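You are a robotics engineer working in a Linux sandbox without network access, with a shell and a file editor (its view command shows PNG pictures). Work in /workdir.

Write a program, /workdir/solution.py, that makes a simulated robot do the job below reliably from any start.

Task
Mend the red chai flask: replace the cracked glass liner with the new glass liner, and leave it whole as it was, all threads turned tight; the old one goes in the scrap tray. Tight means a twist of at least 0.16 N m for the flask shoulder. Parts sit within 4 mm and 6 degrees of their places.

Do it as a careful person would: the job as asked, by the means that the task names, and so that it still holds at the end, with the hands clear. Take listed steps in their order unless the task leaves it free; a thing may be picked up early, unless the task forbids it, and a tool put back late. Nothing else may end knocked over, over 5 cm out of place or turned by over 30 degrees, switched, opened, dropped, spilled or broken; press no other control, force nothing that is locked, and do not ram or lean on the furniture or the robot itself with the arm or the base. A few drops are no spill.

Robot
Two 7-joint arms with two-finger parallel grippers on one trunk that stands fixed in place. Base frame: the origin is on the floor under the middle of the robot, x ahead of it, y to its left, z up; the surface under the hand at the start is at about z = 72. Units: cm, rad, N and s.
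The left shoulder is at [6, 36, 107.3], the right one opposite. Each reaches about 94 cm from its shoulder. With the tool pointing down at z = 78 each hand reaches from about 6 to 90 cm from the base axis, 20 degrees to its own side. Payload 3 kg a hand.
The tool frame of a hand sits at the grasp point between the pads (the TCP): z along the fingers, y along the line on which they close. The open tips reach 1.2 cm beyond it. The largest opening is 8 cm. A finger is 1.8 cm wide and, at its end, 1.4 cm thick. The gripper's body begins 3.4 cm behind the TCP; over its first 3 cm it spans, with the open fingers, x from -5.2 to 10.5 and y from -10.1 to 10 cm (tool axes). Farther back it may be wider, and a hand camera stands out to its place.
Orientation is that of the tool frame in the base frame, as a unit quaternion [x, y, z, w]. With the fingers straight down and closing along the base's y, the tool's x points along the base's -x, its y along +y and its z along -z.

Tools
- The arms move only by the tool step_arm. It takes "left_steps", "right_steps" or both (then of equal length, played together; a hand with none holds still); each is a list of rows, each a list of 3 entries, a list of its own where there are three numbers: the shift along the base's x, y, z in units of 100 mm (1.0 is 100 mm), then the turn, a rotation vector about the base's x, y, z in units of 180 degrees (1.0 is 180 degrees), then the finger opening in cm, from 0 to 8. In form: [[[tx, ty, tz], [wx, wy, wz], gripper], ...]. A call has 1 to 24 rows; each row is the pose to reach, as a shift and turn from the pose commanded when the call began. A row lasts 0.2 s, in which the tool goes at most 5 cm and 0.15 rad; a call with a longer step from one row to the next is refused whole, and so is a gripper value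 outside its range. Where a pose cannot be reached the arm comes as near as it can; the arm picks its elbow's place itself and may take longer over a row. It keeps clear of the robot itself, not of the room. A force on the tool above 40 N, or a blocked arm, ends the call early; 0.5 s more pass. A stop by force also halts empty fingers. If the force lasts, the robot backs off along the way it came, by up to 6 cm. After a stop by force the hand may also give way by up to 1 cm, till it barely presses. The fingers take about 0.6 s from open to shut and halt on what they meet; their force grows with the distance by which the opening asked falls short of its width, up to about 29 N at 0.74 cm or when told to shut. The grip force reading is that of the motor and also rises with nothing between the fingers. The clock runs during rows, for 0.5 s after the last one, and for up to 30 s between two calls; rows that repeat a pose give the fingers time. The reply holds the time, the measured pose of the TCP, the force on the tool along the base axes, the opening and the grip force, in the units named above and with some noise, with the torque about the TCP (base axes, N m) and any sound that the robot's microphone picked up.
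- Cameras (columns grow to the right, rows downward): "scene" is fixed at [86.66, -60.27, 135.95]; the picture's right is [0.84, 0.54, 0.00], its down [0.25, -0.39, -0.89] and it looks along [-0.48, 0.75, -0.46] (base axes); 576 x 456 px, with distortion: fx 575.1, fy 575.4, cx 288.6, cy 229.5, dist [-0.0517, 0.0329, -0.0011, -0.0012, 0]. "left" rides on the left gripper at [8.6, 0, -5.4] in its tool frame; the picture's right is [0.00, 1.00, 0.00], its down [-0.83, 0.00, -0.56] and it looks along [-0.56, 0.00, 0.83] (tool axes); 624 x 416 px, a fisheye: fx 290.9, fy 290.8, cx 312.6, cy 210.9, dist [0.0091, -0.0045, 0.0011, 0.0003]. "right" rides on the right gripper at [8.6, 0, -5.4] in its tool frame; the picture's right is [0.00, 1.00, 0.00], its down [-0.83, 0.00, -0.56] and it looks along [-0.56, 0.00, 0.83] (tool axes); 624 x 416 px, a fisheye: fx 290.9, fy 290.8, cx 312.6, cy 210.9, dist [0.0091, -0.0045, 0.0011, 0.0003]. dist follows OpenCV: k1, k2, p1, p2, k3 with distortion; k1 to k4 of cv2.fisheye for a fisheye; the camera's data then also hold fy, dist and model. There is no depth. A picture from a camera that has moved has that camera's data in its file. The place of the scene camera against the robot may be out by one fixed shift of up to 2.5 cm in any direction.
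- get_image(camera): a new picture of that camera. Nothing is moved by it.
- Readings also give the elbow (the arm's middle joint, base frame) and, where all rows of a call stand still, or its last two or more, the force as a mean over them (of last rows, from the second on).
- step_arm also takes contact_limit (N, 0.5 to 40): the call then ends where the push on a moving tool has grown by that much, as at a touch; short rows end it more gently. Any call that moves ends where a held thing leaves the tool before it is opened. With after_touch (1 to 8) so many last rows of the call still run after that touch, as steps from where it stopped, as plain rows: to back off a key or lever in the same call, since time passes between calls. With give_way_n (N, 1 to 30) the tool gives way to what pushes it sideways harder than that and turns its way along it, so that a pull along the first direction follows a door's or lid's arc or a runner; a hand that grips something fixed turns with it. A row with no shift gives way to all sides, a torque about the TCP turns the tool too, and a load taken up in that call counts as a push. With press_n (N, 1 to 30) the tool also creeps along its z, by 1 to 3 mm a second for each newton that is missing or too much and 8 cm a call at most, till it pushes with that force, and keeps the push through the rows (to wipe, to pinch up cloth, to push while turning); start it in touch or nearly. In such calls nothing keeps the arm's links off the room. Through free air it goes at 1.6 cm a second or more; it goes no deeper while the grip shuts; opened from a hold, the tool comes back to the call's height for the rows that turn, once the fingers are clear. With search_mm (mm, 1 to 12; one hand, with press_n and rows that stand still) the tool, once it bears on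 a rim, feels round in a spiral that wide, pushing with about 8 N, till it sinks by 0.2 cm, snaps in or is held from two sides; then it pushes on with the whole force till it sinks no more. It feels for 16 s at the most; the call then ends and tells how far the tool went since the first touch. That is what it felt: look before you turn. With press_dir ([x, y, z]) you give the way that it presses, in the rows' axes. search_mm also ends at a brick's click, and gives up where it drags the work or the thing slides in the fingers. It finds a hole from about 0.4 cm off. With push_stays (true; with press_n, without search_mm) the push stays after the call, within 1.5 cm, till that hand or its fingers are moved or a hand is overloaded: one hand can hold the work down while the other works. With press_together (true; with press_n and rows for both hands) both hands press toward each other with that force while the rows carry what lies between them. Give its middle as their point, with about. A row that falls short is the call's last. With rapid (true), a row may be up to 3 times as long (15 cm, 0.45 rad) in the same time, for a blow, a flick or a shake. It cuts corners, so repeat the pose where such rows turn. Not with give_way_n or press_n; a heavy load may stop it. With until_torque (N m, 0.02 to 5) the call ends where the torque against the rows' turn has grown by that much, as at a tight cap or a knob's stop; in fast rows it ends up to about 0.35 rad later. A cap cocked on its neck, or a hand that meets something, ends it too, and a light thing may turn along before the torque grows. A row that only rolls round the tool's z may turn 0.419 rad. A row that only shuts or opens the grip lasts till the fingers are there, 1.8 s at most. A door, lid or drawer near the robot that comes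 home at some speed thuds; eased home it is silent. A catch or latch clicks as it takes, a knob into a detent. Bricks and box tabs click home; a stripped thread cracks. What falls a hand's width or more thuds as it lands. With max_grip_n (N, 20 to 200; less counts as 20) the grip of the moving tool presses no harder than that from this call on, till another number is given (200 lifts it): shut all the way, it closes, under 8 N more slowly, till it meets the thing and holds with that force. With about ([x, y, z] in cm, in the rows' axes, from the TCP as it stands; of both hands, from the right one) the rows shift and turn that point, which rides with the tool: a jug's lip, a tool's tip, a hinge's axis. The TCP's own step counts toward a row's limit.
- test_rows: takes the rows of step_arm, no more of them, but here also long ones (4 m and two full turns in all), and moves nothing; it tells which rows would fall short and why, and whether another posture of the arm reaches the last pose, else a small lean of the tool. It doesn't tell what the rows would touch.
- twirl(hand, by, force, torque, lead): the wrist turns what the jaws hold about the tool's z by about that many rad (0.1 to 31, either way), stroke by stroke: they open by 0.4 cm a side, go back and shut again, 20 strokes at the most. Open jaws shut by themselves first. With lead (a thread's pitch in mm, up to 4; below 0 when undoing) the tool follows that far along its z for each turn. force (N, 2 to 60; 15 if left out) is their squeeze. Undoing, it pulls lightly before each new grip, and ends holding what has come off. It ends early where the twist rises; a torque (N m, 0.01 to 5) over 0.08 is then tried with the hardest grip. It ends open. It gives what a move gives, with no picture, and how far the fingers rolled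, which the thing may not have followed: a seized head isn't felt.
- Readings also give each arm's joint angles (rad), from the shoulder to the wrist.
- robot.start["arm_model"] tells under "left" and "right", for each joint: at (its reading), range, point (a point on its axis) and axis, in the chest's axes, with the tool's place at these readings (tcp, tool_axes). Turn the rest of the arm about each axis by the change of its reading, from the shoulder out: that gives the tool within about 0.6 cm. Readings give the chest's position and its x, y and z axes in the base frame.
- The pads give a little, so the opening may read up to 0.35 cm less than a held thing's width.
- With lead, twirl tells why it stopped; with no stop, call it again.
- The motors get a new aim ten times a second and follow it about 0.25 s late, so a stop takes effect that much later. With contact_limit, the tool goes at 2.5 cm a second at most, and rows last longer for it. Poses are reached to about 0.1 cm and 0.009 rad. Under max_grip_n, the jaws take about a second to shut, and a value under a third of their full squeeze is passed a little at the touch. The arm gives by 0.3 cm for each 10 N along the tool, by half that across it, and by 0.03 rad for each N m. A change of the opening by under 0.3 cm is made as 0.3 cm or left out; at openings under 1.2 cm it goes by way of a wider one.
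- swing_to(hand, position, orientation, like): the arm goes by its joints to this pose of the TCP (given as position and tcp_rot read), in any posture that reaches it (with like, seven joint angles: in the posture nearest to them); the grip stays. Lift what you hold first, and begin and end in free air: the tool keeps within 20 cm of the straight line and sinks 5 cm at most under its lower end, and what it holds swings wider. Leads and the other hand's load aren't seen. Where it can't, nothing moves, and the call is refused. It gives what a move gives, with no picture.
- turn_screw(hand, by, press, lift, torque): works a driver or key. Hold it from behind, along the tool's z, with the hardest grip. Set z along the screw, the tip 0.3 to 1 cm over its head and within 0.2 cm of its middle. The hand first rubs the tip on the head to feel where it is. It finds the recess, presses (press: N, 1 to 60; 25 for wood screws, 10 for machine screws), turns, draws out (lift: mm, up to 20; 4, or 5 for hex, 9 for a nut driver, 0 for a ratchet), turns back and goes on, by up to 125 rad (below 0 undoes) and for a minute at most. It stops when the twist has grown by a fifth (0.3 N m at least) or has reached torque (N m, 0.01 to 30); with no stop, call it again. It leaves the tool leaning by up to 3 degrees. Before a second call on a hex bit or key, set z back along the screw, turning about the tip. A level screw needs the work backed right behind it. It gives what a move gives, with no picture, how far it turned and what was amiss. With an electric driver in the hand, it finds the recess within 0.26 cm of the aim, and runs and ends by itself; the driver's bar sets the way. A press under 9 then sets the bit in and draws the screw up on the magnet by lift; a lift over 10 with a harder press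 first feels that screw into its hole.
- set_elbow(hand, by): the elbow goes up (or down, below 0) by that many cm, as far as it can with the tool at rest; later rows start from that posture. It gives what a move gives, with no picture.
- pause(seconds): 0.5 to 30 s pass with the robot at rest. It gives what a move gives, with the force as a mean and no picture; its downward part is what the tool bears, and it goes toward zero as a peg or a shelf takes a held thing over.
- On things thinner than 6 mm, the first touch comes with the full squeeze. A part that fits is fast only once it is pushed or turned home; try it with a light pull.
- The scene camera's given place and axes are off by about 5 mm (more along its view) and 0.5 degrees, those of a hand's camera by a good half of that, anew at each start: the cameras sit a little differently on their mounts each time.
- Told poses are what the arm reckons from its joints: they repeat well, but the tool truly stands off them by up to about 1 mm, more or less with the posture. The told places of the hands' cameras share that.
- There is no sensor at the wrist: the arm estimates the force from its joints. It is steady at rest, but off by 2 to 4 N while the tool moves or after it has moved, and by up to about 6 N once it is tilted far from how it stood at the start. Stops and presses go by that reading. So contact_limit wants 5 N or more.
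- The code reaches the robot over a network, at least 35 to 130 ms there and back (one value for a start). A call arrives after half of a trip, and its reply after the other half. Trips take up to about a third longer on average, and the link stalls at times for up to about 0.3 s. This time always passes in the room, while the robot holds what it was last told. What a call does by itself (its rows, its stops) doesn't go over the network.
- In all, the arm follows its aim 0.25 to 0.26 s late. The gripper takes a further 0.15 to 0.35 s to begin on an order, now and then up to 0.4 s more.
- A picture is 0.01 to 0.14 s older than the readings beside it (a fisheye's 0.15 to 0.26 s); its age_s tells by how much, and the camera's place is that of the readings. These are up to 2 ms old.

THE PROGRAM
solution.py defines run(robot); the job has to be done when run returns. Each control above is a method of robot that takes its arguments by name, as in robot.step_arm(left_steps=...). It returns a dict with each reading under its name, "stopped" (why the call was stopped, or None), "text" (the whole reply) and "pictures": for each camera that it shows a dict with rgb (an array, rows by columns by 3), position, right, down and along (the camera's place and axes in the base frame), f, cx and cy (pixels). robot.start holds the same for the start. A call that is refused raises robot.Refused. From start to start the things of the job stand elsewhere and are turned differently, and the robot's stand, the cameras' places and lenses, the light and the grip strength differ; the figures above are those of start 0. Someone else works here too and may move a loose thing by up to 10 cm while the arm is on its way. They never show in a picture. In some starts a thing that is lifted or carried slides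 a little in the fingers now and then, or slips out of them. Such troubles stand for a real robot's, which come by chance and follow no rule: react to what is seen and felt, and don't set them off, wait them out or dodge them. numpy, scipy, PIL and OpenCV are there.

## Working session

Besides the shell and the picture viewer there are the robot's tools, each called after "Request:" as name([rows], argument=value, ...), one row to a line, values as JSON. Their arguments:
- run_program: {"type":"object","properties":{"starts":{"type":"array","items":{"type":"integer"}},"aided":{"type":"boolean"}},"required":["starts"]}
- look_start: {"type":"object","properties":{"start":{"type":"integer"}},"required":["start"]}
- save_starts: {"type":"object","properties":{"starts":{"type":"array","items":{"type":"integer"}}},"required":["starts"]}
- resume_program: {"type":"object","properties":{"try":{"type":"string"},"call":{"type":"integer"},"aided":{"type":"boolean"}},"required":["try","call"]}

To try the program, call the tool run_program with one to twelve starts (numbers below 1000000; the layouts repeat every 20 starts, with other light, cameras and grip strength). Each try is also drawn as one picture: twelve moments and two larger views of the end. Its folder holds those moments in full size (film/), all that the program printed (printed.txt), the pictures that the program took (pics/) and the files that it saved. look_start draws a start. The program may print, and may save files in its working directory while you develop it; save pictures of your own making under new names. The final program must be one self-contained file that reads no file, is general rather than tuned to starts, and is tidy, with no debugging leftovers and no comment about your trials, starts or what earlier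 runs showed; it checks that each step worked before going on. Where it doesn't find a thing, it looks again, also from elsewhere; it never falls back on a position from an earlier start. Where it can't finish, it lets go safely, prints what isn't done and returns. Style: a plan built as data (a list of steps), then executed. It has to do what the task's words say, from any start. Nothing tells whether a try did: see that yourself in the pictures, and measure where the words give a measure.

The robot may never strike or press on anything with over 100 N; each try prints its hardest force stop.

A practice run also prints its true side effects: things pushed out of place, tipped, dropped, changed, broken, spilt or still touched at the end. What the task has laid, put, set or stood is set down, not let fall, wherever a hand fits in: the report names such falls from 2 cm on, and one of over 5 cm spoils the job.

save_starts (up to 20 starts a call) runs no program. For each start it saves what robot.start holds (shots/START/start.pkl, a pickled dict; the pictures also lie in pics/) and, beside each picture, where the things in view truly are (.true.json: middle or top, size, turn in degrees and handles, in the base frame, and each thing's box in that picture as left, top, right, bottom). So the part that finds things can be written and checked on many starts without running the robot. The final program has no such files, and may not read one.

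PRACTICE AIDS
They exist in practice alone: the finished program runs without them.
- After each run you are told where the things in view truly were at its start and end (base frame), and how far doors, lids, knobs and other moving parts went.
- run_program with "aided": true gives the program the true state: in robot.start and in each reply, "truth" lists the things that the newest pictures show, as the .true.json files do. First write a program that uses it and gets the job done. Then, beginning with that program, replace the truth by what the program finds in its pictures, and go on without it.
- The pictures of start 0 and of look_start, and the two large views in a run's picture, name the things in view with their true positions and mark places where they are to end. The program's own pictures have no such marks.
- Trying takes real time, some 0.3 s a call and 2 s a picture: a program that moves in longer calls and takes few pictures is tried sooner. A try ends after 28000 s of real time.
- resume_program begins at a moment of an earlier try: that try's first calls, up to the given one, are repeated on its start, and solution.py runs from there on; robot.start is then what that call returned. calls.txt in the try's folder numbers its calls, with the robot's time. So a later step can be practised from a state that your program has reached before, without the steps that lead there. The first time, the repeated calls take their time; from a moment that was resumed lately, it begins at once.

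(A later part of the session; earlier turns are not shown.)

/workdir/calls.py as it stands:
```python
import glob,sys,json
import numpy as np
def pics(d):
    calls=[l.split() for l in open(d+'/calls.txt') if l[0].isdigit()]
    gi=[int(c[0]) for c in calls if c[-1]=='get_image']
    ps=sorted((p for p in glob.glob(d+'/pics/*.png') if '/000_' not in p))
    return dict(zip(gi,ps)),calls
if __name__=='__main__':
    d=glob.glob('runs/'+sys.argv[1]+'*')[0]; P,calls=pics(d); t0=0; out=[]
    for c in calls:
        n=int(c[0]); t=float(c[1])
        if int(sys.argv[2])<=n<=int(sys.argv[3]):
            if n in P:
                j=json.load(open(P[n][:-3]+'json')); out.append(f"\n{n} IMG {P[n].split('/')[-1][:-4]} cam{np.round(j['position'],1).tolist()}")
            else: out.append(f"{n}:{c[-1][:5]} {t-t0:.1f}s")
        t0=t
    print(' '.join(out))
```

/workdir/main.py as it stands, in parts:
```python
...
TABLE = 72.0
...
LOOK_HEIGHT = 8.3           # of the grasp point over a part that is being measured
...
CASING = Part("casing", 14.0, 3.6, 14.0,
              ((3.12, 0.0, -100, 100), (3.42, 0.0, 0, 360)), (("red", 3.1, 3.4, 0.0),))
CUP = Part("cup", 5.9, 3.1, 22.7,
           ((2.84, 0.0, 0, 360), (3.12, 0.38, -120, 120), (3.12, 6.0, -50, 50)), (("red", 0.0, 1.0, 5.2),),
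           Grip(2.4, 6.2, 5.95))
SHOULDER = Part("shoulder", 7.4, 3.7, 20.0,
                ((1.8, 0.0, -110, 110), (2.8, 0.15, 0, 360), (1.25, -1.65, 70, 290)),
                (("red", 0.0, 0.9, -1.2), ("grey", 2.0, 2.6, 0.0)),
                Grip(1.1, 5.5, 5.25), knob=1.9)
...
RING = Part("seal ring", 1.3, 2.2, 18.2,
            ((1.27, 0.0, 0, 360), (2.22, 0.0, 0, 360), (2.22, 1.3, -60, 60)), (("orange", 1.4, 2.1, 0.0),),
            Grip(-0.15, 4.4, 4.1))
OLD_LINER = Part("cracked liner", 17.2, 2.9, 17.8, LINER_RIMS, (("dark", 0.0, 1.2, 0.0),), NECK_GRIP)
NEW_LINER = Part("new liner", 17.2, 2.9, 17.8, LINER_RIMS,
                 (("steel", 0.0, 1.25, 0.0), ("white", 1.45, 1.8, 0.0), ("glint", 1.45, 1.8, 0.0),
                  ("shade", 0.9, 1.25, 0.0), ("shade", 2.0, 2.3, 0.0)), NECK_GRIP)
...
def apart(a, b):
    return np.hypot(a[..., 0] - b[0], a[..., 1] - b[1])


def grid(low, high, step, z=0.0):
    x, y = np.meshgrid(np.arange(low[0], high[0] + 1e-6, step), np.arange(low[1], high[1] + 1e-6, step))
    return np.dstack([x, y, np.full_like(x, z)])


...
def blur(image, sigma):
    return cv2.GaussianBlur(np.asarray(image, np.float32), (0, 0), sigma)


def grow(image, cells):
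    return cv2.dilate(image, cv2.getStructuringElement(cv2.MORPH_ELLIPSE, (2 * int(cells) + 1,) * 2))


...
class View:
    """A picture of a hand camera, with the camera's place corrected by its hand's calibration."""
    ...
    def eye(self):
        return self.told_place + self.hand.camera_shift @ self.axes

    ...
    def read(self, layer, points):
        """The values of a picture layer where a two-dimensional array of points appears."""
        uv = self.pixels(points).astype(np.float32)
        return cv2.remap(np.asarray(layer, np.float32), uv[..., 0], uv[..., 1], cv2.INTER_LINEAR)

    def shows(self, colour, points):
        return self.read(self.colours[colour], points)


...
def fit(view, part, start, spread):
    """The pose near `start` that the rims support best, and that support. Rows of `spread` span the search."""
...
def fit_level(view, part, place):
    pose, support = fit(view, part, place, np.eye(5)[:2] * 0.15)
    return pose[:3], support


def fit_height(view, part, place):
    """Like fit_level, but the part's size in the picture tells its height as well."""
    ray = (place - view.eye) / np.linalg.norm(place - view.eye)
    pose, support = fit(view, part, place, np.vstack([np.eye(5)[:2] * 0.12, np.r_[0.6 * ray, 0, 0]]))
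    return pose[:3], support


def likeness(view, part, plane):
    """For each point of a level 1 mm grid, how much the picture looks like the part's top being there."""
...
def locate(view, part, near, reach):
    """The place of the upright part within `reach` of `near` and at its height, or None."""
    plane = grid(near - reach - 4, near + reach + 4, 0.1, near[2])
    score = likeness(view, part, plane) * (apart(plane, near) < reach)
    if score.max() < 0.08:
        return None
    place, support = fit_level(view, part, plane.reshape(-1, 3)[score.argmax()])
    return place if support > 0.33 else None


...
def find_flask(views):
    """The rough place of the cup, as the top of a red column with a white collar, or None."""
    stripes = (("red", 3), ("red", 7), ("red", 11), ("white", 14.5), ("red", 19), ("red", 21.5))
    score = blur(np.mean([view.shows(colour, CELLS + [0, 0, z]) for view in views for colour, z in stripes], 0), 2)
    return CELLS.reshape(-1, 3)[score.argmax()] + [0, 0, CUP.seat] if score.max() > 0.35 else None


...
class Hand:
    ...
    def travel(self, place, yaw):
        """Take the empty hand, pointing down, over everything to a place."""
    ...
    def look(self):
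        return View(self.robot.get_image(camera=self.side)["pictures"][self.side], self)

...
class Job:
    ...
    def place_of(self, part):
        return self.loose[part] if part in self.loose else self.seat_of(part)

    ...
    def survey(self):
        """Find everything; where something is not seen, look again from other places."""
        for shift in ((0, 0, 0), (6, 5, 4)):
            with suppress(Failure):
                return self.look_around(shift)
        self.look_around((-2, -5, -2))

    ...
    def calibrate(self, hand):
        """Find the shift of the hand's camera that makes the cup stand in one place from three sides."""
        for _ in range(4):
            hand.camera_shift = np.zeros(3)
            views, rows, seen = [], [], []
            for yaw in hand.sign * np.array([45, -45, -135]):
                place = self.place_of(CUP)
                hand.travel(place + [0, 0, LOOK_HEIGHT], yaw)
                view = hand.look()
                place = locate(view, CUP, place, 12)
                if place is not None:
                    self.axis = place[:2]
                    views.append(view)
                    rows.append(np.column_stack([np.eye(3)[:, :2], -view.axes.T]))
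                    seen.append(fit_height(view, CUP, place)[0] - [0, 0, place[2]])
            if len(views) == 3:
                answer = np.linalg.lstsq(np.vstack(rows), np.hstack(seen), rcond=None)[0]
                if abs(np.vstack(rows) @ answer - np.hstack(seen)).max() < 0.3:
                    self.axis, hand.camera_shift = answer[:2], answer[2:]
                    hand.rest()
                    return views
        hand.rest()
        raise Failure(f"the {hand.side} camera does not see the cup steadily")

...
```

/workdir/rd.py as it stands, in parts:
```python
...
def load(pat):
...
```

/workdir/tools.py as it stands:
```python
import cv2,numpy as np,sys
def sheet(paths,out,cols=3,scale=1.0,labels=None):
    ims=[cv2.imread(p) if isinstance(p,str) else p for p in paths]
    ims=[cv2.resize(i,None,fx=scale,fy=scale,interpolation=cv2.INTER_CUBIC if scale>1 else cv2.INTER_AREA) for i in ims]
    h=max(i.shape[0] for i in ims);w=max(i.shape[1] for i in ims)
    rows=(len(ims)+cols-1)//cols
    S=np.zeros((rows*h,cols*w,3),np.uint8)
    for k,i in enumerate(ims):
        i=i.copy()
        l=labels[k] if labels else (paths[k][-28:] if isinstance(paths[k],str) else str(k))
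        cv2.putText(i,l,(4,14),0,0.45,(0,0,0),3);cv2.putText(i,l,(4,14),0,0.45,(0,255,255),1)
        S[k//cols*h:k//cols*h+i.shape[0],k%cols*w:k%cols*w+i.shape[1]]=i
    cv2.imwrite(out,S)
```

Request:
run_program(starts=[122,124,125,126,127,128,129,130,131,132,133,134])

```text
start 122: the program ran to its end; ended at 783 s after 402 calls; force stops 0; side effects: none; picture: runs/062_start122/film.png
truly, at the start (base frame, cm): new glass liner middle [48.1, 6.4, 80.6], turned 119.0 degrees; flask shoulder middle [59.5, 13.0, 88.3], turned -90.0 degrees; red flask cup middle [59.5, 13.0, 91.8], turned -90.0 degrees; scrap top [59.9, 29.7, 72.4], turned -86.0 degrees; kitchen scale tare button middle [73.9, -16.0, 73.9], slid to -0.0 (shut 0.0, open 0.2); flask casing middle [59.5, 11.0, 79.0], turned -90.0 degrees; kitchen scale middle [82.5, -10.5, 72.9], turned -90.0 degrees; groundnut bowl middle [77.5, -30.0, 75.4], turned 180.0 degrees; serving spoon middle [86.0, 5.0, 73.1], turned 180.0 degrees
truly, at the end (base frame, cm): flask shoulder middle [59.7, 12.9, 88.3], turned -78.0 degrees; red flask cup middle [59.7, 12.9, 91.8], turned -89.0 degrees; cracked glass liner middle [60.4, 29.5, 81.0], turned -91.0 degrees; scrap top [59.9, 29.7, 72.4], turned -86.0 degrees; scrap tray middle [59.9, 29.7, 73.7], turned -86.0 degrees; flask casing middle [59.6, 10.9, 79.0], turned -91.0 degrees
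truly, parts that move: kitchen scale tare button slides from 0 (shut) to 2 (open) mm: -0 at the start, -0 to -0 on the way, -0 at the end; left table drawer slides from 0 (shut) to 320 (open) mm: 0 at the start, 0 to 0 on the way, 0 at the end
The flask is mended.

start 124: the program ran to its end; ended at 753 s after 396 calls; force stops 0; side effects: none; picture: runs/062_start124/film.png
truly, at the start (base frame, cm): new glass liner middle [50.5, -22.6, 80.6], turned -39.0 degrees; flask shoulder middle [49.5, 3.0, 88.3], turned -90.0 degrees; red flask cup middle [49.5, 3.0, 91.8], turned -90.0 degrees; scrap top [56.2, 21.9, 72.4], turned -90.0 degrees; scrap tray middle [56.2, 21.9, 73.7], turned -90.0 degrees; flask casing middle [49.5, 1.0, 79.0], turned -90.0 degrees; kitchen scale tare button middle [63.9, -26.0, 73.9], slid to -0.0 (shut 0.0, open 0.2)
truly, at the end (base frame, cm): flask shoulder middle [49.4, 2.6, 88.3], turned -77.0 degrees; red flask cup middle [49.4, 2.6, 91.8], turned -86.0 degrees; cracked glass liner middle [56.6, 21.9, 81.0], turned -89.0 degrees; scrap top [56.2, 21.9, 72.4], turned -90.0 degrees; scrap tray middle [56.2, 21.9, 73.7], turned -90.0 degrees; kitchen scale tare button middle [63.9, -26.0, 73.9], slid to -0.0 (shut 0.0, open 0.2); groundnut bowl middle [67.5, -40.0, 75.4], turned 180.0 degrees; milk jug middle [66.5, -56.5, 77.0], turned -80.0 degrees
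truly, parts that move: kitchen scale tare button slides from 0 (shut) to 2 (open) mm: -0 at the start, -0 to -0 on the way, -0 at the end
The flask is mended.

start 125: the program ran to its end; ended at 824 s after 422 calls; force stops 0; side effects: none; picture: runs/062_start125/film.png
truly, at the start (base frame, cm): new glass liner middle [35.1, -12.4, 80.6], turned -49.0 degrees; flask shoulder middle [44.5, 3.0, 88.3], turned -90.0 degrees; red flask cup middle [44.5, 3.0, 91.8], turned -90.0 degrees; scrap top [38.7, 16.1, 72.4], turned -85.0 degrees; kitchen scale tare button middle [58.9, -26.0, 73.9], slid to -0.0 (shut 0.0, open 0.2); groundnut bowl middle [62.5, -40.0, 75.4], turned 180.0 degrees; kitchen scale middle [67.5, -20.5, 72.9], turned -90.0 degrees; mortar middle [77.5, -42.5, 76.5], turned 180.0 degrees; serving spoon middle [71.0, -5.0, 73.1], turned 180.0 degrees; flask casing middle [44.5, 1.0, 79.0], turned -90.0 degrees
truly, at the end (base frame, cm): flask shoulder middle [44.7, 2.9, 88.3], turned -78.0 degrees; red flask cup middle [44.7, 2.9, 91.8], turned -88.0 degrees; cracked glass liner middle [39.2, 15.9, 81.0], turned -89.0 degrees; scrap top [38.7, 16.1, 72.4], turned -85.0 degrees; groundnut bowl middle [62.5, -40.0, 75.4], turned 180.0 degrees; kitchen scale tare button middle [58.9, -26.0, 73.9], slid to -0.0 (shut 0.0, open 0.2); scrap tray middle [38.7, 16.1, 73.7], turned -85.0 degrees; milk jug middle [61.5, -56.5, 77.0], turned -80.0 degrees; kitchen scale middle [67.5, -20.5, 72.9], turned -90.0 degrees
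truly, parts that move: kitchen scale tare button slides from 0 (shut) to 2 (open) mm: -0 at the start, -0 to -0 on the way, -0 at the end
The flask is mended.

start 126: the program ran to its end; ended at 806 s after 429 calls; force stops 0; side effects: none; picture: runs/062_start126/film.png
truly, at the start (base frame, cm): new glass liner middle [43.2, -14.4, 80.6], turned -116.0 degrees; flask shoulder middle [44.5, 3.0, 88.3], turned -90.0 degrees; red flask cup middle [44.5, 3.0, 91.8], turned -90.0 degrees; scrap top [39.8, 18.0, 72.4], turned -71.0 degrees; kitchen scale tare button middle [58.9, -26.0, 73.9], slid to -0.0 (shut 0.0, open 0.2); flask casing middle [44.5, 1.0, 79.0], turned -90.0 degrees; kitchen scale middle [67.5, -20.5, 72.9], turned -90.0 degrees; groundnut bowl middle [62.5, -40.0, 75.4], turned 180.0 degrees; serving spoon middle [71.0, -5.0, 73.1], turned 180.0 degrees
truly, at the end (base frame, cm): flask shoulder middle [44.8, 2.8, 88.3], turned -76.0 degrees; red flask cup middle [44.8, 2.8, 91.8], turned -84.0 degrees; cracked glass liner middle [40.4, 18.4, 81.0], turned -88.0 degrees; scrap top [39.8, 18.0, 72.4], turned -71.0 degrees; groundnut bowl middle [62.5, -40.0, 75.4], turned 180.0 degrees; kitchen scale tare button middle [58.9, -26.0, 73.9], slid to -0.0 (shut 0.0, open 0.2); scrap tray middle [39.8, 18.0, 73.7], turned -71.0 degrees; milk jug middle [61.5, -56.5, 77.0], turned -80.0 degrees; kitchen scale middle [67.5, -20.5, 72.9], turned -90.0 degrees
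truly, parts that move: kitchen scale tare button slides from 0 (shut) to 2 (open) mm: -0 at the start, -0 to -0 on the way, -0 at the end
The flask is mended.

start 127: the program ran to its end; ended at 946 s after 525 calls; force stops 0; side effects: none; picture: runs/062_start127/film.png
truly, at the start (base frame, cm): new glass liner middle [59.8, -22.0, 80.6], turned -155.0 degrees; flask shoulder middle [59.5, 3.0, 88.3], turned -90.0 degrees; red flask cup middle [59.5, 3.0, 91.8], turned -90.0 degrees; scrap top [65.0, 17.6, 72.4], turned -96.0 degrees; flask casing middle [59.5, 1.0, 79.0], turned -90.0 degrees; scrap tray middle [65.0, 17.6, 73.7], turned -96.0 degrees; kitchen scale tare button middle [73.9, -26.0, 73.9], slid to -0.0 (shut 0.0, open 0.2); ladle middle [86.0, 5.0, 76.4], turned 180.0 degrees; groundnut bowl middle [77.5, -40.0, 75.4], turned 180.0 degrees
truly, at the end (base frame, cm): flask shoulder middle [59.5, 3.0, 88.3], turned -74.0 degrees; red flask cup middle [59.5, 3.0, 91.8], turned -86.0 degrees; cracked glass liner middle [65.5, 17.8, 81.0], turned -89.0 degrees; scrap top [65.0, 17.6, 72.4], turned -96.0 degrees; scrap tray middle [65.0, 17.6, 73.7], turned -96.0 degrees
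truly, parts that move: kitchen scale tare button slides from 0 (shut) to 2 (open) mm: -0 at the start, -0 to -0 on the way, -0 at the end; left table drawer slides from 0 (shut) to 320 (open) mm: 0 at the start, 0 to 0 on the way, 0 at the end
Trying again, as the shoulder does not go down to its place.
The flask is mended.

start 128: the program ran to its end; ended at 846 s after 438 calls; force stops 0; side effects: none; picture: runs/062_start128/film.png
truly, at the start (base frame, cm): new glass liner middle [47.2, -8.9, 80.6], turned -67.0 degrees; flask shoulder middle [54.5, 8.0, 88.3], turned -90.0 degrees; red flask cup middle [54.5, 8.0, 91.8], turned -90.0 degrees; scrap top [49.9, 23.5, 72.4], turned -105.0 degrees; kitchen scale tare button middle [68.9, -21.0, 73.9], slid to -0.0 (shut 0.0, open 0.2); flask casing middle [54.5, 6.0, 79.0], turned -90.0 degrees; kitchen scale middle [77.5, -15.5, 72.9], turned -90.0 degrees; scrap tray middle [49.9, 23.5, 73.7], turned -105.0 degrees; groundnut bowl middle [72.5, -35.0, 75.4], turned 180.0 degrees
truly, at the end (base frame, cm): flask stopper middle [54.6, 7.9, 92.3], turned -74.0 degrees; flask shoulder middle [54.6, 7.9, 88.3], turned -73.0 degrees; red flask cup middle [62.7, 8.9, 75.1], turned 104.0 degrees; cracked glass liner middle [50.1, 23.2, 81.0], turned -87.0 degrees; scrap top [49.9, 23.5, 72.4], turned -105.0 degrees; scrap tray middle [49.9, 23.5, 73.7], turned -105.0 degrees; flask casing middle [54.7, 5.9, 79.0], turned -87.0 degrees; groundnut bowl middle [72.5, -35.0, 75.4], turned 180.0 degrees; milk jug middle [71.5, -51.5, 77.0], turned -80.0 degrees; kitchen scale tare button middle [68.9, -21.0, 73.9], slid to -0.0 (shut 0.0, open 0.2)
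truly, parts that move: kitchen scale tare button slides from 0 (shut) to 2 (open) mm: -0 at the start, -0 to -0 on the way, -0 at the end
Trying again, as the cup slipped out of the fingers.
Trying again, as the cup slipped out of the fingers.
Stopped, as the cup has fallen and does not stand upright anywhere near. Not done: push the cup on; let go of the flask; check the work and take the hands away.

start 129: the program ran to its end; ended at 873 s after 459 calls; force stops 0; side effects: none; picture: runs/062_start129/film.png
truly, at the start (base frame, cm): new glass liner middle [58.2, -10.8, 80.6], turned -161.0 degrees; flask shoulder middle [59.5, 3.0, 88.3], turned -90.0 degrees; red flask cup middle [59.5, 3.0, 91.8], turned -90.0 degrees; scrap top [53.9, 20.4, 72.4], turned -86.0 degrees; kitchen scale tare button middle [73.9, -26.0, 73.9], slid to -0.0 (shut 0.0, open 0.2); flask casing middle [59.5, 1.0, 79.0], turned -90.0 degrees; kitchen scale middle [82.5, -20.5, 72.9], turned -90.0 degrees; groundnut bowl middle [77.5, -40.0, 75.4], turned 180.0 degrees
truly, at the end (base frame, cm): flask shoulder middle [59.6, 2.9, 88.3], turned -78.0 degrees; red flask cup middle [59.6, 2.9, 91.8], turned -104.0 degrees; cracked glass liner middle [54.5, 20.2, 81.0], turned -91.0 degrees; scrap top [53.9, 20.4, 72.4], turned -86.0 degrees; scrap tray middle [53.9, 20.4, 73.7], turned -86.0 degrees
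truly, parts that move: kitchen scale tare button slides from 0 (shut) to 2 (open) mm: -0 at the start, -0 to -0 on the way, -0 at the end; left table drawer slides from 0 (shut) to 320 (open) mm: 0 at the start, 0 to 0 on the way, 0 at the end; right table drawer slides from 0 (shut) to 320 (open) mm: -0 at the start, -0 to -0 on the way, -0 at the end
Trying again, as the new liner slipped out of the fingers.
Trying again, as the cracked liner slipped out of the fingers.
The flask is mended.

start 130: the program ran to its end; ended at 823 s after 443 calls; force stops 0; side effects: none; picture: runs/062_start130/film.png
truly, at the start (base frame, cm): new glass liner middle [36.7, -15.9, 80.6], turned 157.0 degrees; flask shoulder middle [44.5, 3.0, 88.3], turned -90.0 degrees; red flask cup middle [44.5, 3.0, 91.8], turned -90.0 degrees; scrap top [41.0, 16.9, 72.4], turned -72.0 degrees; kitchen scale tare button middle [58.9, -26.0, 73.9], slid to -0.0 (shut 0.0, open 0.2); flask casing middle [44.5, 1.0, 79.0], turned -90.0 degrees; kitchen scale middle [67.5, -20.5, 72.9], turned -90.0 degrees; groundnut bowl middle [62.5, -40.0, 75.4], turned 180.0 degrees; serving spoon middle [71.0, -5.0, 73.1], turned 180.0 degrees
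truly, at the end (base frame, cm): flask shoulder middle [44.2, 2.9, 88.3], turned -73.0 degrees; red flask cup middle [44.2, 2.9, 91.8], turned -85.0 degrees; cracked glass liner middle [41.5, 17.1, 81.0], turned -87.0 degrees; scrap top [41.0, 16.9, 72.4], turned -72.0 degrees; groundnut bowl middle [62.5, -40.0, 75.4], turned 180.0 degrees; kitchen scale tare button middle [58.9, -26.0, 73.9], slid to -0.0 (shut 0.0, open 0.2); scrap tray middle [41.0, 16.9, 73.7], turned -72.0 degrees; milk jug middle [61.5, -56.5, 77.0], turned -80.0 degrees; kitchen scale middle [67.5, -20.5, 72.9], turned -90.0 degrees
truly, parts that move: kitchen scale tare button slides from 0 (shut) to 2 (open) mm: -0 at the start, -0 to -0 on the way, -0 at the end
Trying again, as the cup slipped out of the fingers.
The flask is mended.

start 131: the program ran to its end; ended at 226 s after 114 calls; force stops 0; side effects: none; picture: runs/062_start131/film.png
truly, at the start (base frame, cm): new glass liner middle [41.1, -21.7, 80.6], turned 116.0 degrees; flask shoulder middle [49.5, 3.0, 88.3], turned -90.0 degrees; red flask cup middle [49.5, 3.0, 91.8], turned -90.0 degrees; scrap top [47.5, 16.0, 72.4], turned -90.0 degrees; kitchen scale tare button middle [63.9, -26.0, 73.9], slid to -0.0 (shut 0.0, open 0.2); flask casing middle [49.5, 1.0, 79.0], turned -90.0 degrees; kitchen scale middle [72.5, -20.5, 72.9], turned -90.0 degrees; ladle middle [76.0, 5.0, 76.4], turned 180.0 degrees; scrap tray middle [47.5, 16.0, 73.7], turned -90.0 degrees
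truly, at the end (base frame, cm): new glass liner middle [41.1, -21.7, 80.6], turned 116.0 degrees; flask shoulder middle [49.5, 3.0, 88.3], turned -90.0 degrees; red flask cup middle [49.5, 3.0, 91.8], turned -90.0 degrees; scrap top [47.5, 16.0, 72.4], turned -90.0 degrees; scrap tray middle [47.5, 16.0, 73.7], turned -90.0 degrees; kitchen scale tare button middle [63.9, -26.0, 73.9], slid to -0.0 (shut 0.0, open 0.2); groundnut bowl middle [67.5, -40.0, 75.4], turned 180.0 degrees; milk jug middle [66.5, -56.5, 77.0], turned -80.0 degrees
truly, parts that move: kitchen scale tare button slides from 0 (shut) to 2 (open) mm: -0 at the start, -0 to -0 on the way, -0 at the end
Stopped, as the right camera does not see the cup steadily. Not done: find the flask, the new liner and the scrap tray; clear the way to the handle; hold the flask by its handle; take the cup off; unscrew the shoulder; take the seal ring off; put the cracked liner in the scrap tray; let go of the handle; put the new liner in; hold the flask again; put the seal ring back; screw the shoulder on tight; push the cup on; let go of the flask; check the work and take the hands away.

start 132: the program ran to its end; ended at 122 s after 73 calls; force stops 0; side effects: none; picture: runs/062_start132/film.png
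truly, at the start (base frame, cm): new glass liner middle [43.4, -11.1, 80.6], turned -52.0 degrees; flask shoulder middle [54.5, 8.0, 88.3], turned -90.0 degrees; red flask cup middle [54.5, 8.0, 91.8], turned -90.0 degrees; scrap top [54.1, 23.5, 72.4], turned -81.0 degrees; kitchen scale tare button middle [68.9, -21.0, 73.9], slid to -0.0 (shut 0.0, open 0.2); flask casing middle [54.5, 6.0, 79.0], turned -90.0 degrees; groundnut bowl middle [72.5, -35.0, 75.4], turned 180.0 degrees; kitchen scale middle [77.5, -15.5, 72.9], turned -90.0 degrees; scrap tray middle [54.1, 23.5, 73.7], turned -81.0 degrees
truly, at the end (base frame, cm): new glass liner middle [51.9, -40.0, 80.6], turned -51.0 degrees; flask shoulder middle [54.5, 8.0, 88.3], turned -90.0 degrees; red flask cup middle [54.5, 8.0, 91.8], turned -90.0 degrees; scrap top [54.1, 23.5, 72.4], turned -81.0 degrees; scrap tray middle [54.1, 23.5, 73.7], turned -81.0 degrees; flask casing middle [54.5, 6.0, 79.0], turned -90.0 degrees; groundnut bowl middle [72.5, -35.0, 75.4], turned 180.0 degrees; milk jug middle [71.5, -51.5, 77.0], turned -80.0 degrees; kitchen scale tare button middle [68.9, -21.0, 73.9], slid to -0.0 (shut 0.0, open 0.2)
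truly, parts that move: kitchen scale tare button slides from 0 (shut) to 2 (open) mm: -0 at the start, -0 to -0 on the way, -0 at the end
Stopped, as the new liner is not in sight. Not done: clear the way to the handle; hold the flask by its handle; take the cup off; unscrew the shoulder; take the seal ring off; put the cracked liner in the scrap tray; let go of the handle; put the new liner in; hold the flask again; put the seal ring back; screw the shoulder on tight; push the cup on; let go of the flask; check the work and take the hands away.

start 133: the program ran to its end; ended at 784 s after 402 calls; force stops 0; side effects: none; picture: runs/062_start133/film.png
truly, at the start (base frame, cm): new glass liner middle [39.1, -7.3, 80.6], turned 124.0 degrees; flask shoulder middle [49.5, 3.0, 88.3], turned -90.0 degrees; red flask cup middle [49.5, 3.0, 91.8], turned -90.0 degrees; scrap top [44.3, 18.0, 72.4], turned -86.0 degrees; kitchen scale tare button middle [63.9, -26.0, 73.9], slid to -0.0 (shut 0.0, open 0.2); kitchen scale middle [72.5, -20.5, 72.9], turned -90.0 degrees; flask casing middle [49.5, 1.0, 79.0], turned -90.0 degrees; groundnut bowl middle [67.5, -40.0, 75.4], turned 180.0 degrees; scrap tray middle [44.3, 18.0, 73.7], turned -86.0 degrees; serving spoon middle [76.0, -5.0, 73.1], turned 180.0 degrees
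truly, at the end (base frame, cm): flask shoulder middle [49.7, 2.8, 88.3], turned -80.0 degrees; red flask cup middle [49.7, 2.8, 91.8], turned -90.0 degrees; cracked glass liner middle [44.4, 17.8, 81.0], turned -88.0 degrees; scrap top [44.3, 18.0, 72.4], turned -86.0 degrees; scrap tray middle [44.3, 18.0, 73.7], turned -86.0 degrees; kitchen scale tare button middle [63.9, -26.0, 73.9], slid to -0.0 (shut 0.0, open 0.2); groundnut bowl middle [67.5, -40.0, 75.4], turned 180.0 degrees; milk jug middle [66.5, -56.5, 77.0], turned -80.0 degrees
truly, parts that move: kitchen scale tare button slides from 0 (shut) to 2 (open) mm: -0 at the start, -0 to -0 on the way, -0 at the end; left table drawer slides from 0 (shut) to 320 (open) mm: 0 at the start, 0 to 0 on the way, 0 at the end; right table drawer slides from 0 (shut) to 320 (open) mm: -0 at the start, -0 to -0 on the way, -0 at the end
The flask is mended.

start 134: the program ran to its end; ended at 759 s after 390 calls; force stops 0; side effects: none; picture: runs/062_start134/film.png
truly, at the start (base frame, cm): new glass liner middle [59.2, -19.6, 80.6], turned -51.0 degrees; flask shoulder middle [54.5, 3.0, 88.3], turned -90.0 degrees; red flask cup middle [54.5, 3.0, 91.8], turned -90.0 degrees; scrap top [56.5, 19.3, 72.4], turned -80.0 degrees; flask casing middle [54.5, 1.0, 79.0], turned -90.0 degrees; scrap tray middle [56.5, 19.3, 73.7], turned -80.0 degrees; kitchen scale tare button middle [68.9, -26.0, 73.9], slid to -0.0 (shut 0.0, open 0.2)
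truly, at the end (base frame, cm): flask shoulder middle [54.6, 2.9, 88.3], turned -76.0 degrees; red flask cup middle [54.6, 2.9, 91.8], turned -85.0 degrees; cracked glass liner middle [56.7, 19.3, 81.0], turned -89.0 degrees; scrap top [56.5, 19.3, 72.4], turned -80.0 degrees; scrap tray middle [56.5, 19.3, 73.7], turned -80.0 degrees; kitchen scale tare button middle [68.9, -26.0, 73.9], slid to -0.0 (shut 0.0, open 0.2); groundnut bowl middle [72.5, -40.0, 75.4], turned 180.0 degrees
truly, parts that move: kitchen scale tare button slides from 0 (shut) to 2 (open) mm: -0 at the start, -0 to -0 on the way, -0 at the end; left table drawer slides from 0 (shut) to 320 (open) mm: 0 at the start, 0 to 0 on the way, 0 at the end
The flask is mended.
```

```bash
cd /workdir; python calls.py 062_start131 10 30 | grep IMG | cut -c1-50 | tr '\n' ' '; echo; python calls.py 062_start132 28 73 | grep IMG | cut -c1-50; python - <<'E'
from tools import sheet
from calls import pics
import cv2
P,_=pics('runs/062_start131'); k=sorted(P)
ims=[cv2.imread(P[n])[40:300,170:450] for n in k[4:7]]; lab=[f'131 {n}' for n in k[4:7]]
P,_=pics('runs/062_start132'); k=sorted(P)
sel=[k[10]]+k[-6:-1]
ims+=[cv2.imread(P[n])[40:300,170:450] for n in sel]; lab+=[f'132 {n}' for n in sel]
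sheet(ims,'tmp/a.png',cols=3,scale=1.3,labels=lab)
E
```

```text
12 IMG 015_right cam[42.5, 8.2, 108.6] 13:step_ 3. 14 IMG 018_right cam[42.6, -4.2, 108.6] 15:step_ 3 16 IMG 020_right cam[54.7, -4.1, 108.5] 17:step_ 5 19 IMG 024_right cam[42.5, 8.1, 108.5] 20:step_ 3. 21 IMG 026_right cam[42.4, -4.1, 108.6] 22:step_ 3 23 IMG 029_right cam[54.7, -4.1, 108.5] 24:step_ 5 26 IMG 033_right cam[42.4, 8.1, 108.5] 27:step_ 3. 28 IMG 035_right cam[42.5, -4.1, 108.5] 29:step_ 3 30 IMG 038_right cam[54.4, -4.4, 108.6] 
28 IMG 036_right cam[34.7, -11.1, 103.1] 29:step_ 
30 IMG 038_right cam[34.8, -10.9, 97.7] 31:step_ 1
35 IMG 045_right cam[34.8, -10.9, 94.1] 36:step_ 2
38 IMG 049_right cam[43.4, -39.9, 96.5] 39:step_ 1
45 IMG 057_right cam[43.3, -39.9, 103.1] 46:step_ 
48 IMG 061_right cam[45.0, -43.9, 105.1] 49:step_ 
51 IMG 065_right cam[43.4, -39.9, 103.0] 52:step_ 
54 IMG 068_right cam[45.0, -43.9, 105.0] 55:step_ 
57 IMG 072_right cam[43.5, -39.8, 103.2] 58:step_ 
60 IMG 075_right cam[45.1, -43.9, 105.0] 61:step_ 
63 IMG 079_right cam[43.4, -39.9, 103.0] 64:step_ 
66 IMG 082_right cam[44.9, -43.9, 105.0] 67:step_ 
69 IMG 086_right cam[43.4, -39.9, 103.0] 70:step_ 
72 IMG 089_right cam[45.0, -43.8, 105.0] 73:step_ 
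```

View /workdir/tmp/a.png

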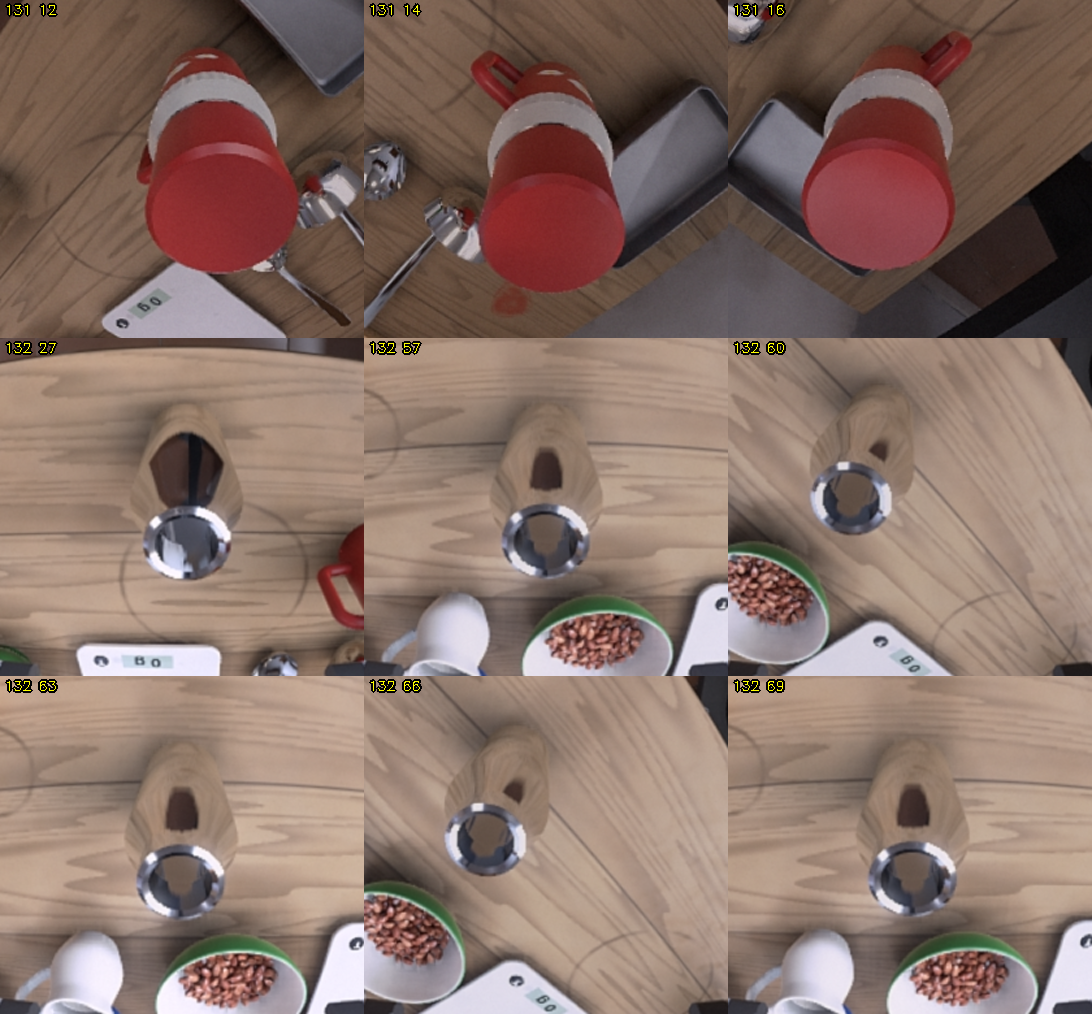

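```bash
cd /workdir; cat > off.py <<'E'
import json,cv2,numpy as np,types
from calls import pics
import main as M
def view(path,shift=(0,0,0),M=M):
    j=json.load(open(path[:-3]+'json')); j['rgb']=cv2.imread(path)[...,::-1]
    j.setdefault('f',j.get('fx'))
    return M.View(j,types.SimpleNamespace(camera_shift=np.array(shift,float)))
E
python - <<'E'
from off import *
from main import *
np.set_printoptions(precision=2,suppress=True,linewidth=160)
P,_=pics('runs/062_start131'); k=sorted(P)
for n in k[4:13]:
    v=view(P[n]); near=np.array([49.5,3,94.7])
    plane=grid(near-16,near+16,0.1,near[2]); sc=likeness(v,CUP,plane)
    p=locate(v,CUP,near,12); print(n,round(sc.max(),3),p, None if p is None else fit_level(v,CUP,p)[1].round(2), None if p is None else fit_height(v,CUP,p))
P,_=pics('runs/062_start132'); k=sorted(P)
for n in [k[10]]+k[-4:]:
    v=view(P[n]); near=np.array([51.9,-40,89.2]) if n>40 else np.array([43.4,-11.1,89.2])
    plane=grid(near-8,near+8,0.1,near[2]); sc=likeness(v,NEW_LINER,plane)
    p,s=fit(v,NEW_LINER,near,np.eye(5)[:2]*0.4)
    off=grid((-4,-4),(4,4),0.1); d=apart(off,(0,0))
    print(n,round(sc.max(),3),p[:3],round(s,2),[(c,round(float(v.shows(c,off+p[:3]-[0,0,dp])[(d>=i)&(d<=o)].mean()),2)) for c,i,o,dp in NEW_LINER.tints])
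E
head -30 data.py
```

```text
12 0.23 None None None
14 0.228 None None None
16 0.276 None None None
19 0.225 None None None
21 0.224 None None None
23 0.27 None None None
26 0.225 None None None
28 0.219 [48.2   1.68 94.7 ] 0.34 (array([48.26,  1.74, 94.4 ]), np.float64(0.35600514380033754))
30 0.268 None None None
27 0.198 [ 43.3  -11.12  89.2 ] 0.59 [('steel', 0.97), ('white', 0.46), ('glint', 0.62), ('shade', 0.55), ('shade', 0.48)]
63 0.08 [ 52.04 -40.07  89.2 ] 0.62 [('steel', 0.54), ('white', 0.38), ('glint', 0.63), ('shade', 0.86), ('shade', 0.24)]
66 0.134 [ 52.12 -40.06  89.2 ] 0.76 [('steel', 0.41), ('white', 0.42), ('glint', 0.6), ('shade', 0.97), ('shade', 0.39)]
69 0.07 [ 51.99 -39.99  89.2 ] 0.64 [('steel', 0.55), ('white', 0.39), ('glint', 0.63), ('shade', 0.86), ('shade', 0.21)]
72 0.132 [ 52.14 -40.11  89.2 ] 0.79 [('steel', 0.4), ('white', 0.42), ('glint', 0.61), ('shade', 0.99), ('shade', 0.41)]
import pickle,glob,numpy as np
def logs(pat='runs/01[34]_*'):
    out=[]
    for d in sorted(glob.glob(pat)):
        L=pickle.load(open(d+'/log.pkl','rb'));T={}
        for e in L:
            e['pic']={k:(np.array(v) if isinstance(v,list) else v) for k,v in e['pic'].items()}
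            for t in e['truth']: T[t['name']]=t
        out.append((d,L,T))
    return out
```

```bash
cd /workdir; python - <<'E'
from off import *
from main import *
np.set_printoptions(precision=2,suppress=True,linewidth=160)
P,_=pics('runs/062_start131'); k=sorted(P)
rows=[];seen=[]
for n in k[4:7]:
    v=view(P[n]); near=np.array([49.5,3,94.7])
    plane=grid(near-16,near+16,0.1,near[2]); sc=likeness(v,CUP,plane); p0=plane.reshape(-1,3)[sc.argmax()]
    ray=(p0-v.eye)/np.linalg.norm(p0-v.eye)
    print(n,p0,'level',fit_level(v,CUP,p0),'height',fit_height(v,CUP,p0))
    p,s=fit(v,CUP,p0,np.vstack([np.eye(5)[:2]*0.3,np.r_[1.5*ray,0,0]])); print('    wide',p[:3],round(s,2),'shift',v.axes@(near-p[:3]))
E
python - <<'E'
import pickle,glob,numpy as np
S=[]
for f in sorted(glob.glob('/workdir/runs/0[234]*/states.pkl')):
    st=pickle.load(open(f,'rb'))
    if len(st)>1 and st[0]['n']==0: S+= [st[1]['hands'][h][0] for h in ('left','right')]
S=np.unique(np.round(S,2),axis=0); print(len(S),S.std(0),abs(S).max(0))
E
```

```text
12 [47.8  4.1 94.7] level (array([48.31,  4.11, 94.7 ]), np.float64(0.3179598128312373)) height (array([48.18,  4.2 , 95.46]), np.float64(0.3448757166105453))
    wide [48.66  3.87 92.09] 0.39 shift [-0.04  2.47 -1.48]
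14 [50.3  3.1 94.7] level (array([50.14,  3.49, 94.7 ]), np.float64(0.2290446889239126)) height (array([49.22,  2.67, 96.02]), np.float64(0.6949742458514896))
    wide [49.22  2.67 96.02] 0.7 shift [ 0.03 -0.38  1.34]
16 [44.1  6.8 94.7] level (array([44.05,  7.27, 94.7 ]), np.float64(0.18780790019171634)) height (array([44.37,  6.58, 95.07]), np.float64(0.18163360895383057))
    wide [44.21  7.14 94.9 ] 0.2 shift [-0.81 -5.61 -3.6 ]
106 [0.19708475 0.18124969 0.36841061] [0.64 0.49 1.08]
```

```bash
cd /workdir; nproc; cat > t30.py <<'E'
import os; os.environ['OMP_NUM_THREADS']=os.environ['OPENBLAS_NUM_THREADS']='1'
from off import *
from main import *
import pickle,glob,multiprocessing as mp
cv2.setNumThreads(1)
PARTS={p.name:p for p in (CASING,CUP,SHOULDER,RING,OLD_LINER,NEW_LINER)}
def one(d):
    out=[]
    try:
        P,calls=pics(d); L=pickle.load(open(d+'/pics.pkl','rb'))
    except Exception as e: return out
    if len(L)!=len(P): return out
    for e,n in zip(L,sorted(P)):
        if 'part' not in e or e['found'] is None or 'recover' in e['tag'] or 'calibrate' in e['tag']: continue
        part=PARTS[e['part']]; v=view(P[n],e['shift']); near=np.array(e['found'])
        plane=grid(near-17,near+17,0.1,near[2]); sc=likeness(v,part,plane); dist=apart(plane,near)
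        pos=sc*(dist<1); neg=sc*(dist>3)*(dist<13)
        p,s=fit_level(v,part,plane.reshape(-1,3)[pos.argmax()]); q,t=fit_level(v,part,plane.reshape(-1,3)[neg.argmax()])
        out.append((d,n,part.name,e['tag'],float(pos.max()),float(s),float(neg.max()),float(t),float(apart(q,near))))
    return out
if __name__=='__main__':
    ds=[d for d in sorted(glob.glob('runs/0[234]*')) if os.path.exists(d+'/pics.pkl') and int(d[5:8])>=28]
    with mp.Pool(int(os.cpu_count())) as pool: R=sum(pool.map(one,ds,1),[])
    pickle.dump(R,open('tmp/margins.pkl','wb')); print(len(ds),len(set(r[0] for r in R)),len(R))
    for name in PARTS:
        A=np.array([r[4:] for r in R if r[2]==name]); N=A[A[:,4]>1.5]
        print(name,len(A),'peak',np.percentile(A[:,0],[0,1,5,50]).round(3),'sup',np.percentile(A[:,1],[0,1,5,50]).round(2),
              '| neg peak',np.percentile(N[:,2],[50,95,100]).round(3),'neg sup',np.percentile(N[:,3],[50,95,100]).round(2),'neg sup where peak>.02',N[N[:,2]>0.02,3].max(initial=0).round(2))
E
time python t30.py
```

```text
2
53 40 1324
casing 103 peak [0.268 0.273 0.278 0.587] sup [0.42 0.42 0.44 0.57] | neg peak [0.072 0.1   0.115] neg sup [0.15 0.24 0.27] neg sup where peak>.02 0.27
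cup 368 peak [0.441 0.472 0.5   0.59 ] sup [0.46 0.63 0.67 0.78] | neg peak [0.196 0.277 0.418] neg sup [0.17 0.21 0.4 ] neg sup where peak>.02 0.4
shoulder 213 peak [0.53  0.539 0.574 0.707] sup [0.52 0.53 0.69 0.81] | neg peak [0.026 0.053 0.095] neg sup [0.11 0.22 0.28] neg sup where peak>.02 0.28
seal ring 138 peak [0.583 0.637 0.683 0.845] sup [0.59 0.61 0.66 0.81] | neg peak [0.054 0.076 0.097] neg sup [0.17 0.26 0.31] neg sup where peak>.02 0.31
cracked liner 153 peak [0.55  0.557 0.571 0.691] sup [0.58 0.59 0.66 0.84] | neg peak [0.293 0.355 0.396] neg sup [0.28 0.44 0.49] neg sup where peak>.02 0.49
new liner 349 peak [0.096 0.103 0.174 0.576] sup [0.52 0.53 0.56 0.73] | neg peak [0.065 0.136 0.166] neg sup [0.22 0.33 0.62] neg sup where peak>.02 0.62
real	3m7.973s
user	5m59.052s
sys	0m8.436s
```

```bash
cd /workdir; python - <<'E'
import pickle,numpy as np
R=pickle.load(open('tmp/margins.pkl','rb'))
def show(rs):
    for r in rs: print(r[0][5:],r[1],r[2],r[3][:40],np.round(r[4:],2))
N=[r for r in R if r[2]=='new liner']
print('high neg support'); show(sorted([r for r in N if r[8]>1.5],key=lambda r:-r[7])[:5])
print('low ratio'); show(sorted(N,key=lambda r:r[4]/(r[6]+1e-6))[:6])
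print('low peak'); show(sorted(N,key=lambda r:r[4])[:5])
print('others'); show(sorted([r for r in R if r[2]!='new liner' and r[8]>1.5],key=lambda r:-r[7])[:3]); show(sorted([r for r in R if r[2]!='new liner'],key=lambda r:r[4]/(r[6]+1e-6))[:2])
E
```

```text
high neg support
034_start63 261 new liner hold_flask/sight [ 0.56  0.64  0.14  0.62 11.3 ]
034_start63 268 new liner put_on_ring/sight [ 0.6   0.68  0.13  0.59 11.3 ]
034_start63 267 new liner hold_flask/sight [ 0.59  0.65  0.12  0.58 11.28]
039_start71 238 new liner attempt/hold_flask/sight [ 0.71  0.81  0.07  0.57 12.84]
039_start71 241 new liner attempt/hold_flask/sight [ 0.7   0.8   0.07  0.56 12.85]
low ratio
033_start47 49 new liner clear_handle/put/sight [ 0.1   0.57  0.09  0.26 11.76]
034_start70 229 new liner insert_new_liner/fetch/grasp/sight [ 0.11  0.6   0.1   0.28 11.63]
030_start47 174 new liner insert_new_liner/fetch/grasp/sight [ 0.1   0.63  0.09  0.27 12.02]
034_start70 51 new liner clear_handle/put/sight [ 0.1   0.64  0.08  0.26 12.21]
033_start47 210 new liner insert_new_liner/fetch/grasp/sight [ 0.1   0.62  0.08  0.27 11.79]
030_start47 46 new liner clear_handle/put/sight [ 0.11  0.61  0.08  0.29 11.91]
low peak
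034_start70 51 new liner clear_handle/put/sight [ 0.1   0.64  0.08  0.26 12.21]
033_start47 49 new liner clear_handle/put/sight [ 0.1   0.57  0.09  0.26 11.76]
030_start47 174 new liner insert_new_liner/fetch/grasp/sight [ 0.1   0.63  0.09  0.27 12.02]
034_start60 207 new liner insert_new_liner/fetch/grasp/sight [ 0.1   0.8   0.04  0.21 13.27]
033_start47 210 new liner insert_new_liner/fetch/grasp/sight [ 0.1   0.62  0.08  0.27 11.79]
others
030_start51 132 cracked liner scrap_old_liner/fetch/grasp/sight [0.64 0.79 0.38 0.49 6.97]
030_start58 152 cracked liner scrap_old_liner/put/sight [0.74 0.89 0.4  0.48 5.47]
030_start58 131 cracked liner scrap_old_liner/fetch/grasp/sight [0.62 0.74 0.39 0.47 8.71]
034_start61 122 cup take_off_ring/sight [0.51 0.68 0.42 0.25 5.51]
040_start81 122 cup attempt/take_off_ring/sight [0.52 0.73 0.39 0.2  5.52]
```

```bash
cd /workdir; python - <<'E'
s=open('main.py').read()
def rep(a,b):
    global s
    assert s.count(a)==1,(s.count(a),a)
    s=s.replace(a,b)
rep('''    if score.max() < 0.08:
        return None
    place, support = fit_level(view, part, plane.reshape(-1, 3)[score.argmax()])
    return place if support > 0.33 else None
''','''    best, found = 0.008, None
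    for _ in range(4):
        if score.max() < best:
            break
        peak = plane.reshape(-1, 3)[score.argmax()]
        place, support = fit_level(view, part, peak)
        if support > 0.33 and score.max() * support ** 2 > best:
            best, found = score.max() * support ** 2, place
        score = score * (apart(plane, peak) > 1.5)
    return found


def locate_by_size(view, part, near, reach):
    """Like locate, but the height is left open, as it must be for a camera that is not yet calibrated."""
    places = [locate(view, part, near + [0, 0, rise], reach) for rise in (-1.6, -0.8, 0, 0.8, 1.6)]
    fits = [fit_height(view, part, place) for place in places if place is not None]
    return max(fits, key=lambda fitted: fitted[1])[0] if fits else None
''')
rep('''                place = self.place_of(CUP)
                hand.travel(place + [0, 0, LOOK_HEIGHT], yaw)
                view = hand.look()
                place = locate(view, CUP, place, 12)
''','''                hand.travel(self.place_of(CUP) + [0, 0, LOOK_HEIGHT], yaw)
                view = hand.look()
                place = locate_by_size(view, CUP, self.place_of(CUP), 12)
''')
rep('''seen.append(fit_height(view, CUP, place)[0] - [0, 0, place[2]])''','''seen.append(place - [0, 0, TABLE + CUP.seat])''')
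open('main.py','w').write(s)
E
cat > t31.py <<'E'
import os; os.environ['OMP_NUM_THREADS']=os.environ['OPENBLAS_NUM_THREADS']='1'
from off import *
from main import *
import pickle,glob,time,multiprocessing as mp
cv2.setNumThreads(1)
def one(d):
    P,calls=pics(d); k=sorted(P); t0=time.time()
    hands={s:types.SimpleNamespace(camera_shift=np.zeros(3)) for s in ('left','right')}
    def V(n):
        v=view(P[n]); v.hand=hands['left' if 'left' in P[n] else 'right']; return v
    far=[V(n) for n in k[:4]]; cup=find_flask(far); axis=cup[:2]; res=[]; close=[]
    for side in ('right','left'):
        ns=[n for n in k[4:] if side in P[n]][:3]; vs=[V(n) for n in ns]; rows=[];seen=[]
        for v in vs:
            p=locate_by_size(v,CUP,np.r_[axis,94.7],12)
            if p is None: return d,None
            rows.append(np.column_stack([np.eye(3)[:,:2],-v.axes.T])); seen.append(p-[0,0,94.7])
        a=np.linalg.lstsq(np.vstack(rows),np.hstack(seen),rcond=None)[0]; res.append(abs(np.vstack(rows)@a-np.hstack(seen)).max())
        axis=a[:2]; hands[side].camera_shift=a[2:]; close+=vs
        res.append(np.hypot(*((axis-[4.5,3]+2.5)%5-2.5)))
        if d.endswith('131'): return d,np.round(np.r_[res,a],2)
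    near=np.r_[axis,89.2]; plane=grid(near-45,near+45,0.1,89.2)
    sc=blur(sum(grow(np.maximum(likeness(v,NEW_LINER,plane),0),4) for v in far),3)/4
    p=plane.reshape(-1,3)[sc.argmax()]
    return d,np.r_[res,sc.max(),(sc*(apart(plane,p)>4)).max(),p[:2],time.time()-t0]
if __name__=='__main__':
    ds=sorted(glob.glob('runs/047*')+glob.glob('runs/05[237]*')+glob.glob('runs/06[12]*'))
    with mp.Pool(2) as pool: R=pool.map(one,ds,1)
    pickle.dump(R,open('tmp/survey.pkl','wb'))
    np.set_printoptions(precision=3,suppress=True,linewidth=160)
    print([(d,r) for d,r in R if r is None or len(r)!=9])
    G=[(d,r) for d,r in R if r is not None and len(r)==9]; A=np.array([r for d,r in G])
    print(len(A),'max',A.max(0),'\nmin',A.min(0),'\nmedian',np.median(A,0))
    for d,r in sorted(G,key=lambda x:x[1][4]/x[1][5])[:5]: print(d,r[4:8])
E
time python t31.py
```

```text
[('runs/062_start131', array([ 0.08,  0.08, 49.58,  3.01, -0.03, -0.39,  1.4 ]))]
49 max [ 0.162  0.136  0.131  0.17   0.203  0.024 61.632  9.311 15.513] 
min [  0.02    0.011   0.01    0.025   0.046   0.011  34.864 -22.736  13.365] 
median [  0.068   0.074   0.044   0.089   0.127   0.015  43.956 -11.867  14.489]
runs/053_start103 [ 0.046  0.014 61.622 -8.079]
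runs/057_start114 [  0.081   0.019  59.287 -19.698]
runs/053_start100 [  0.06    0.014  48.993 -12.877]
runs/057_start120 [  0.113   0.024  48.984 -12.652]
runs/047_start86 [  0.089   0.019  43.04  -14.247]
real	6m2.431s
user	11m36.402s
sys	0m13.283s
```

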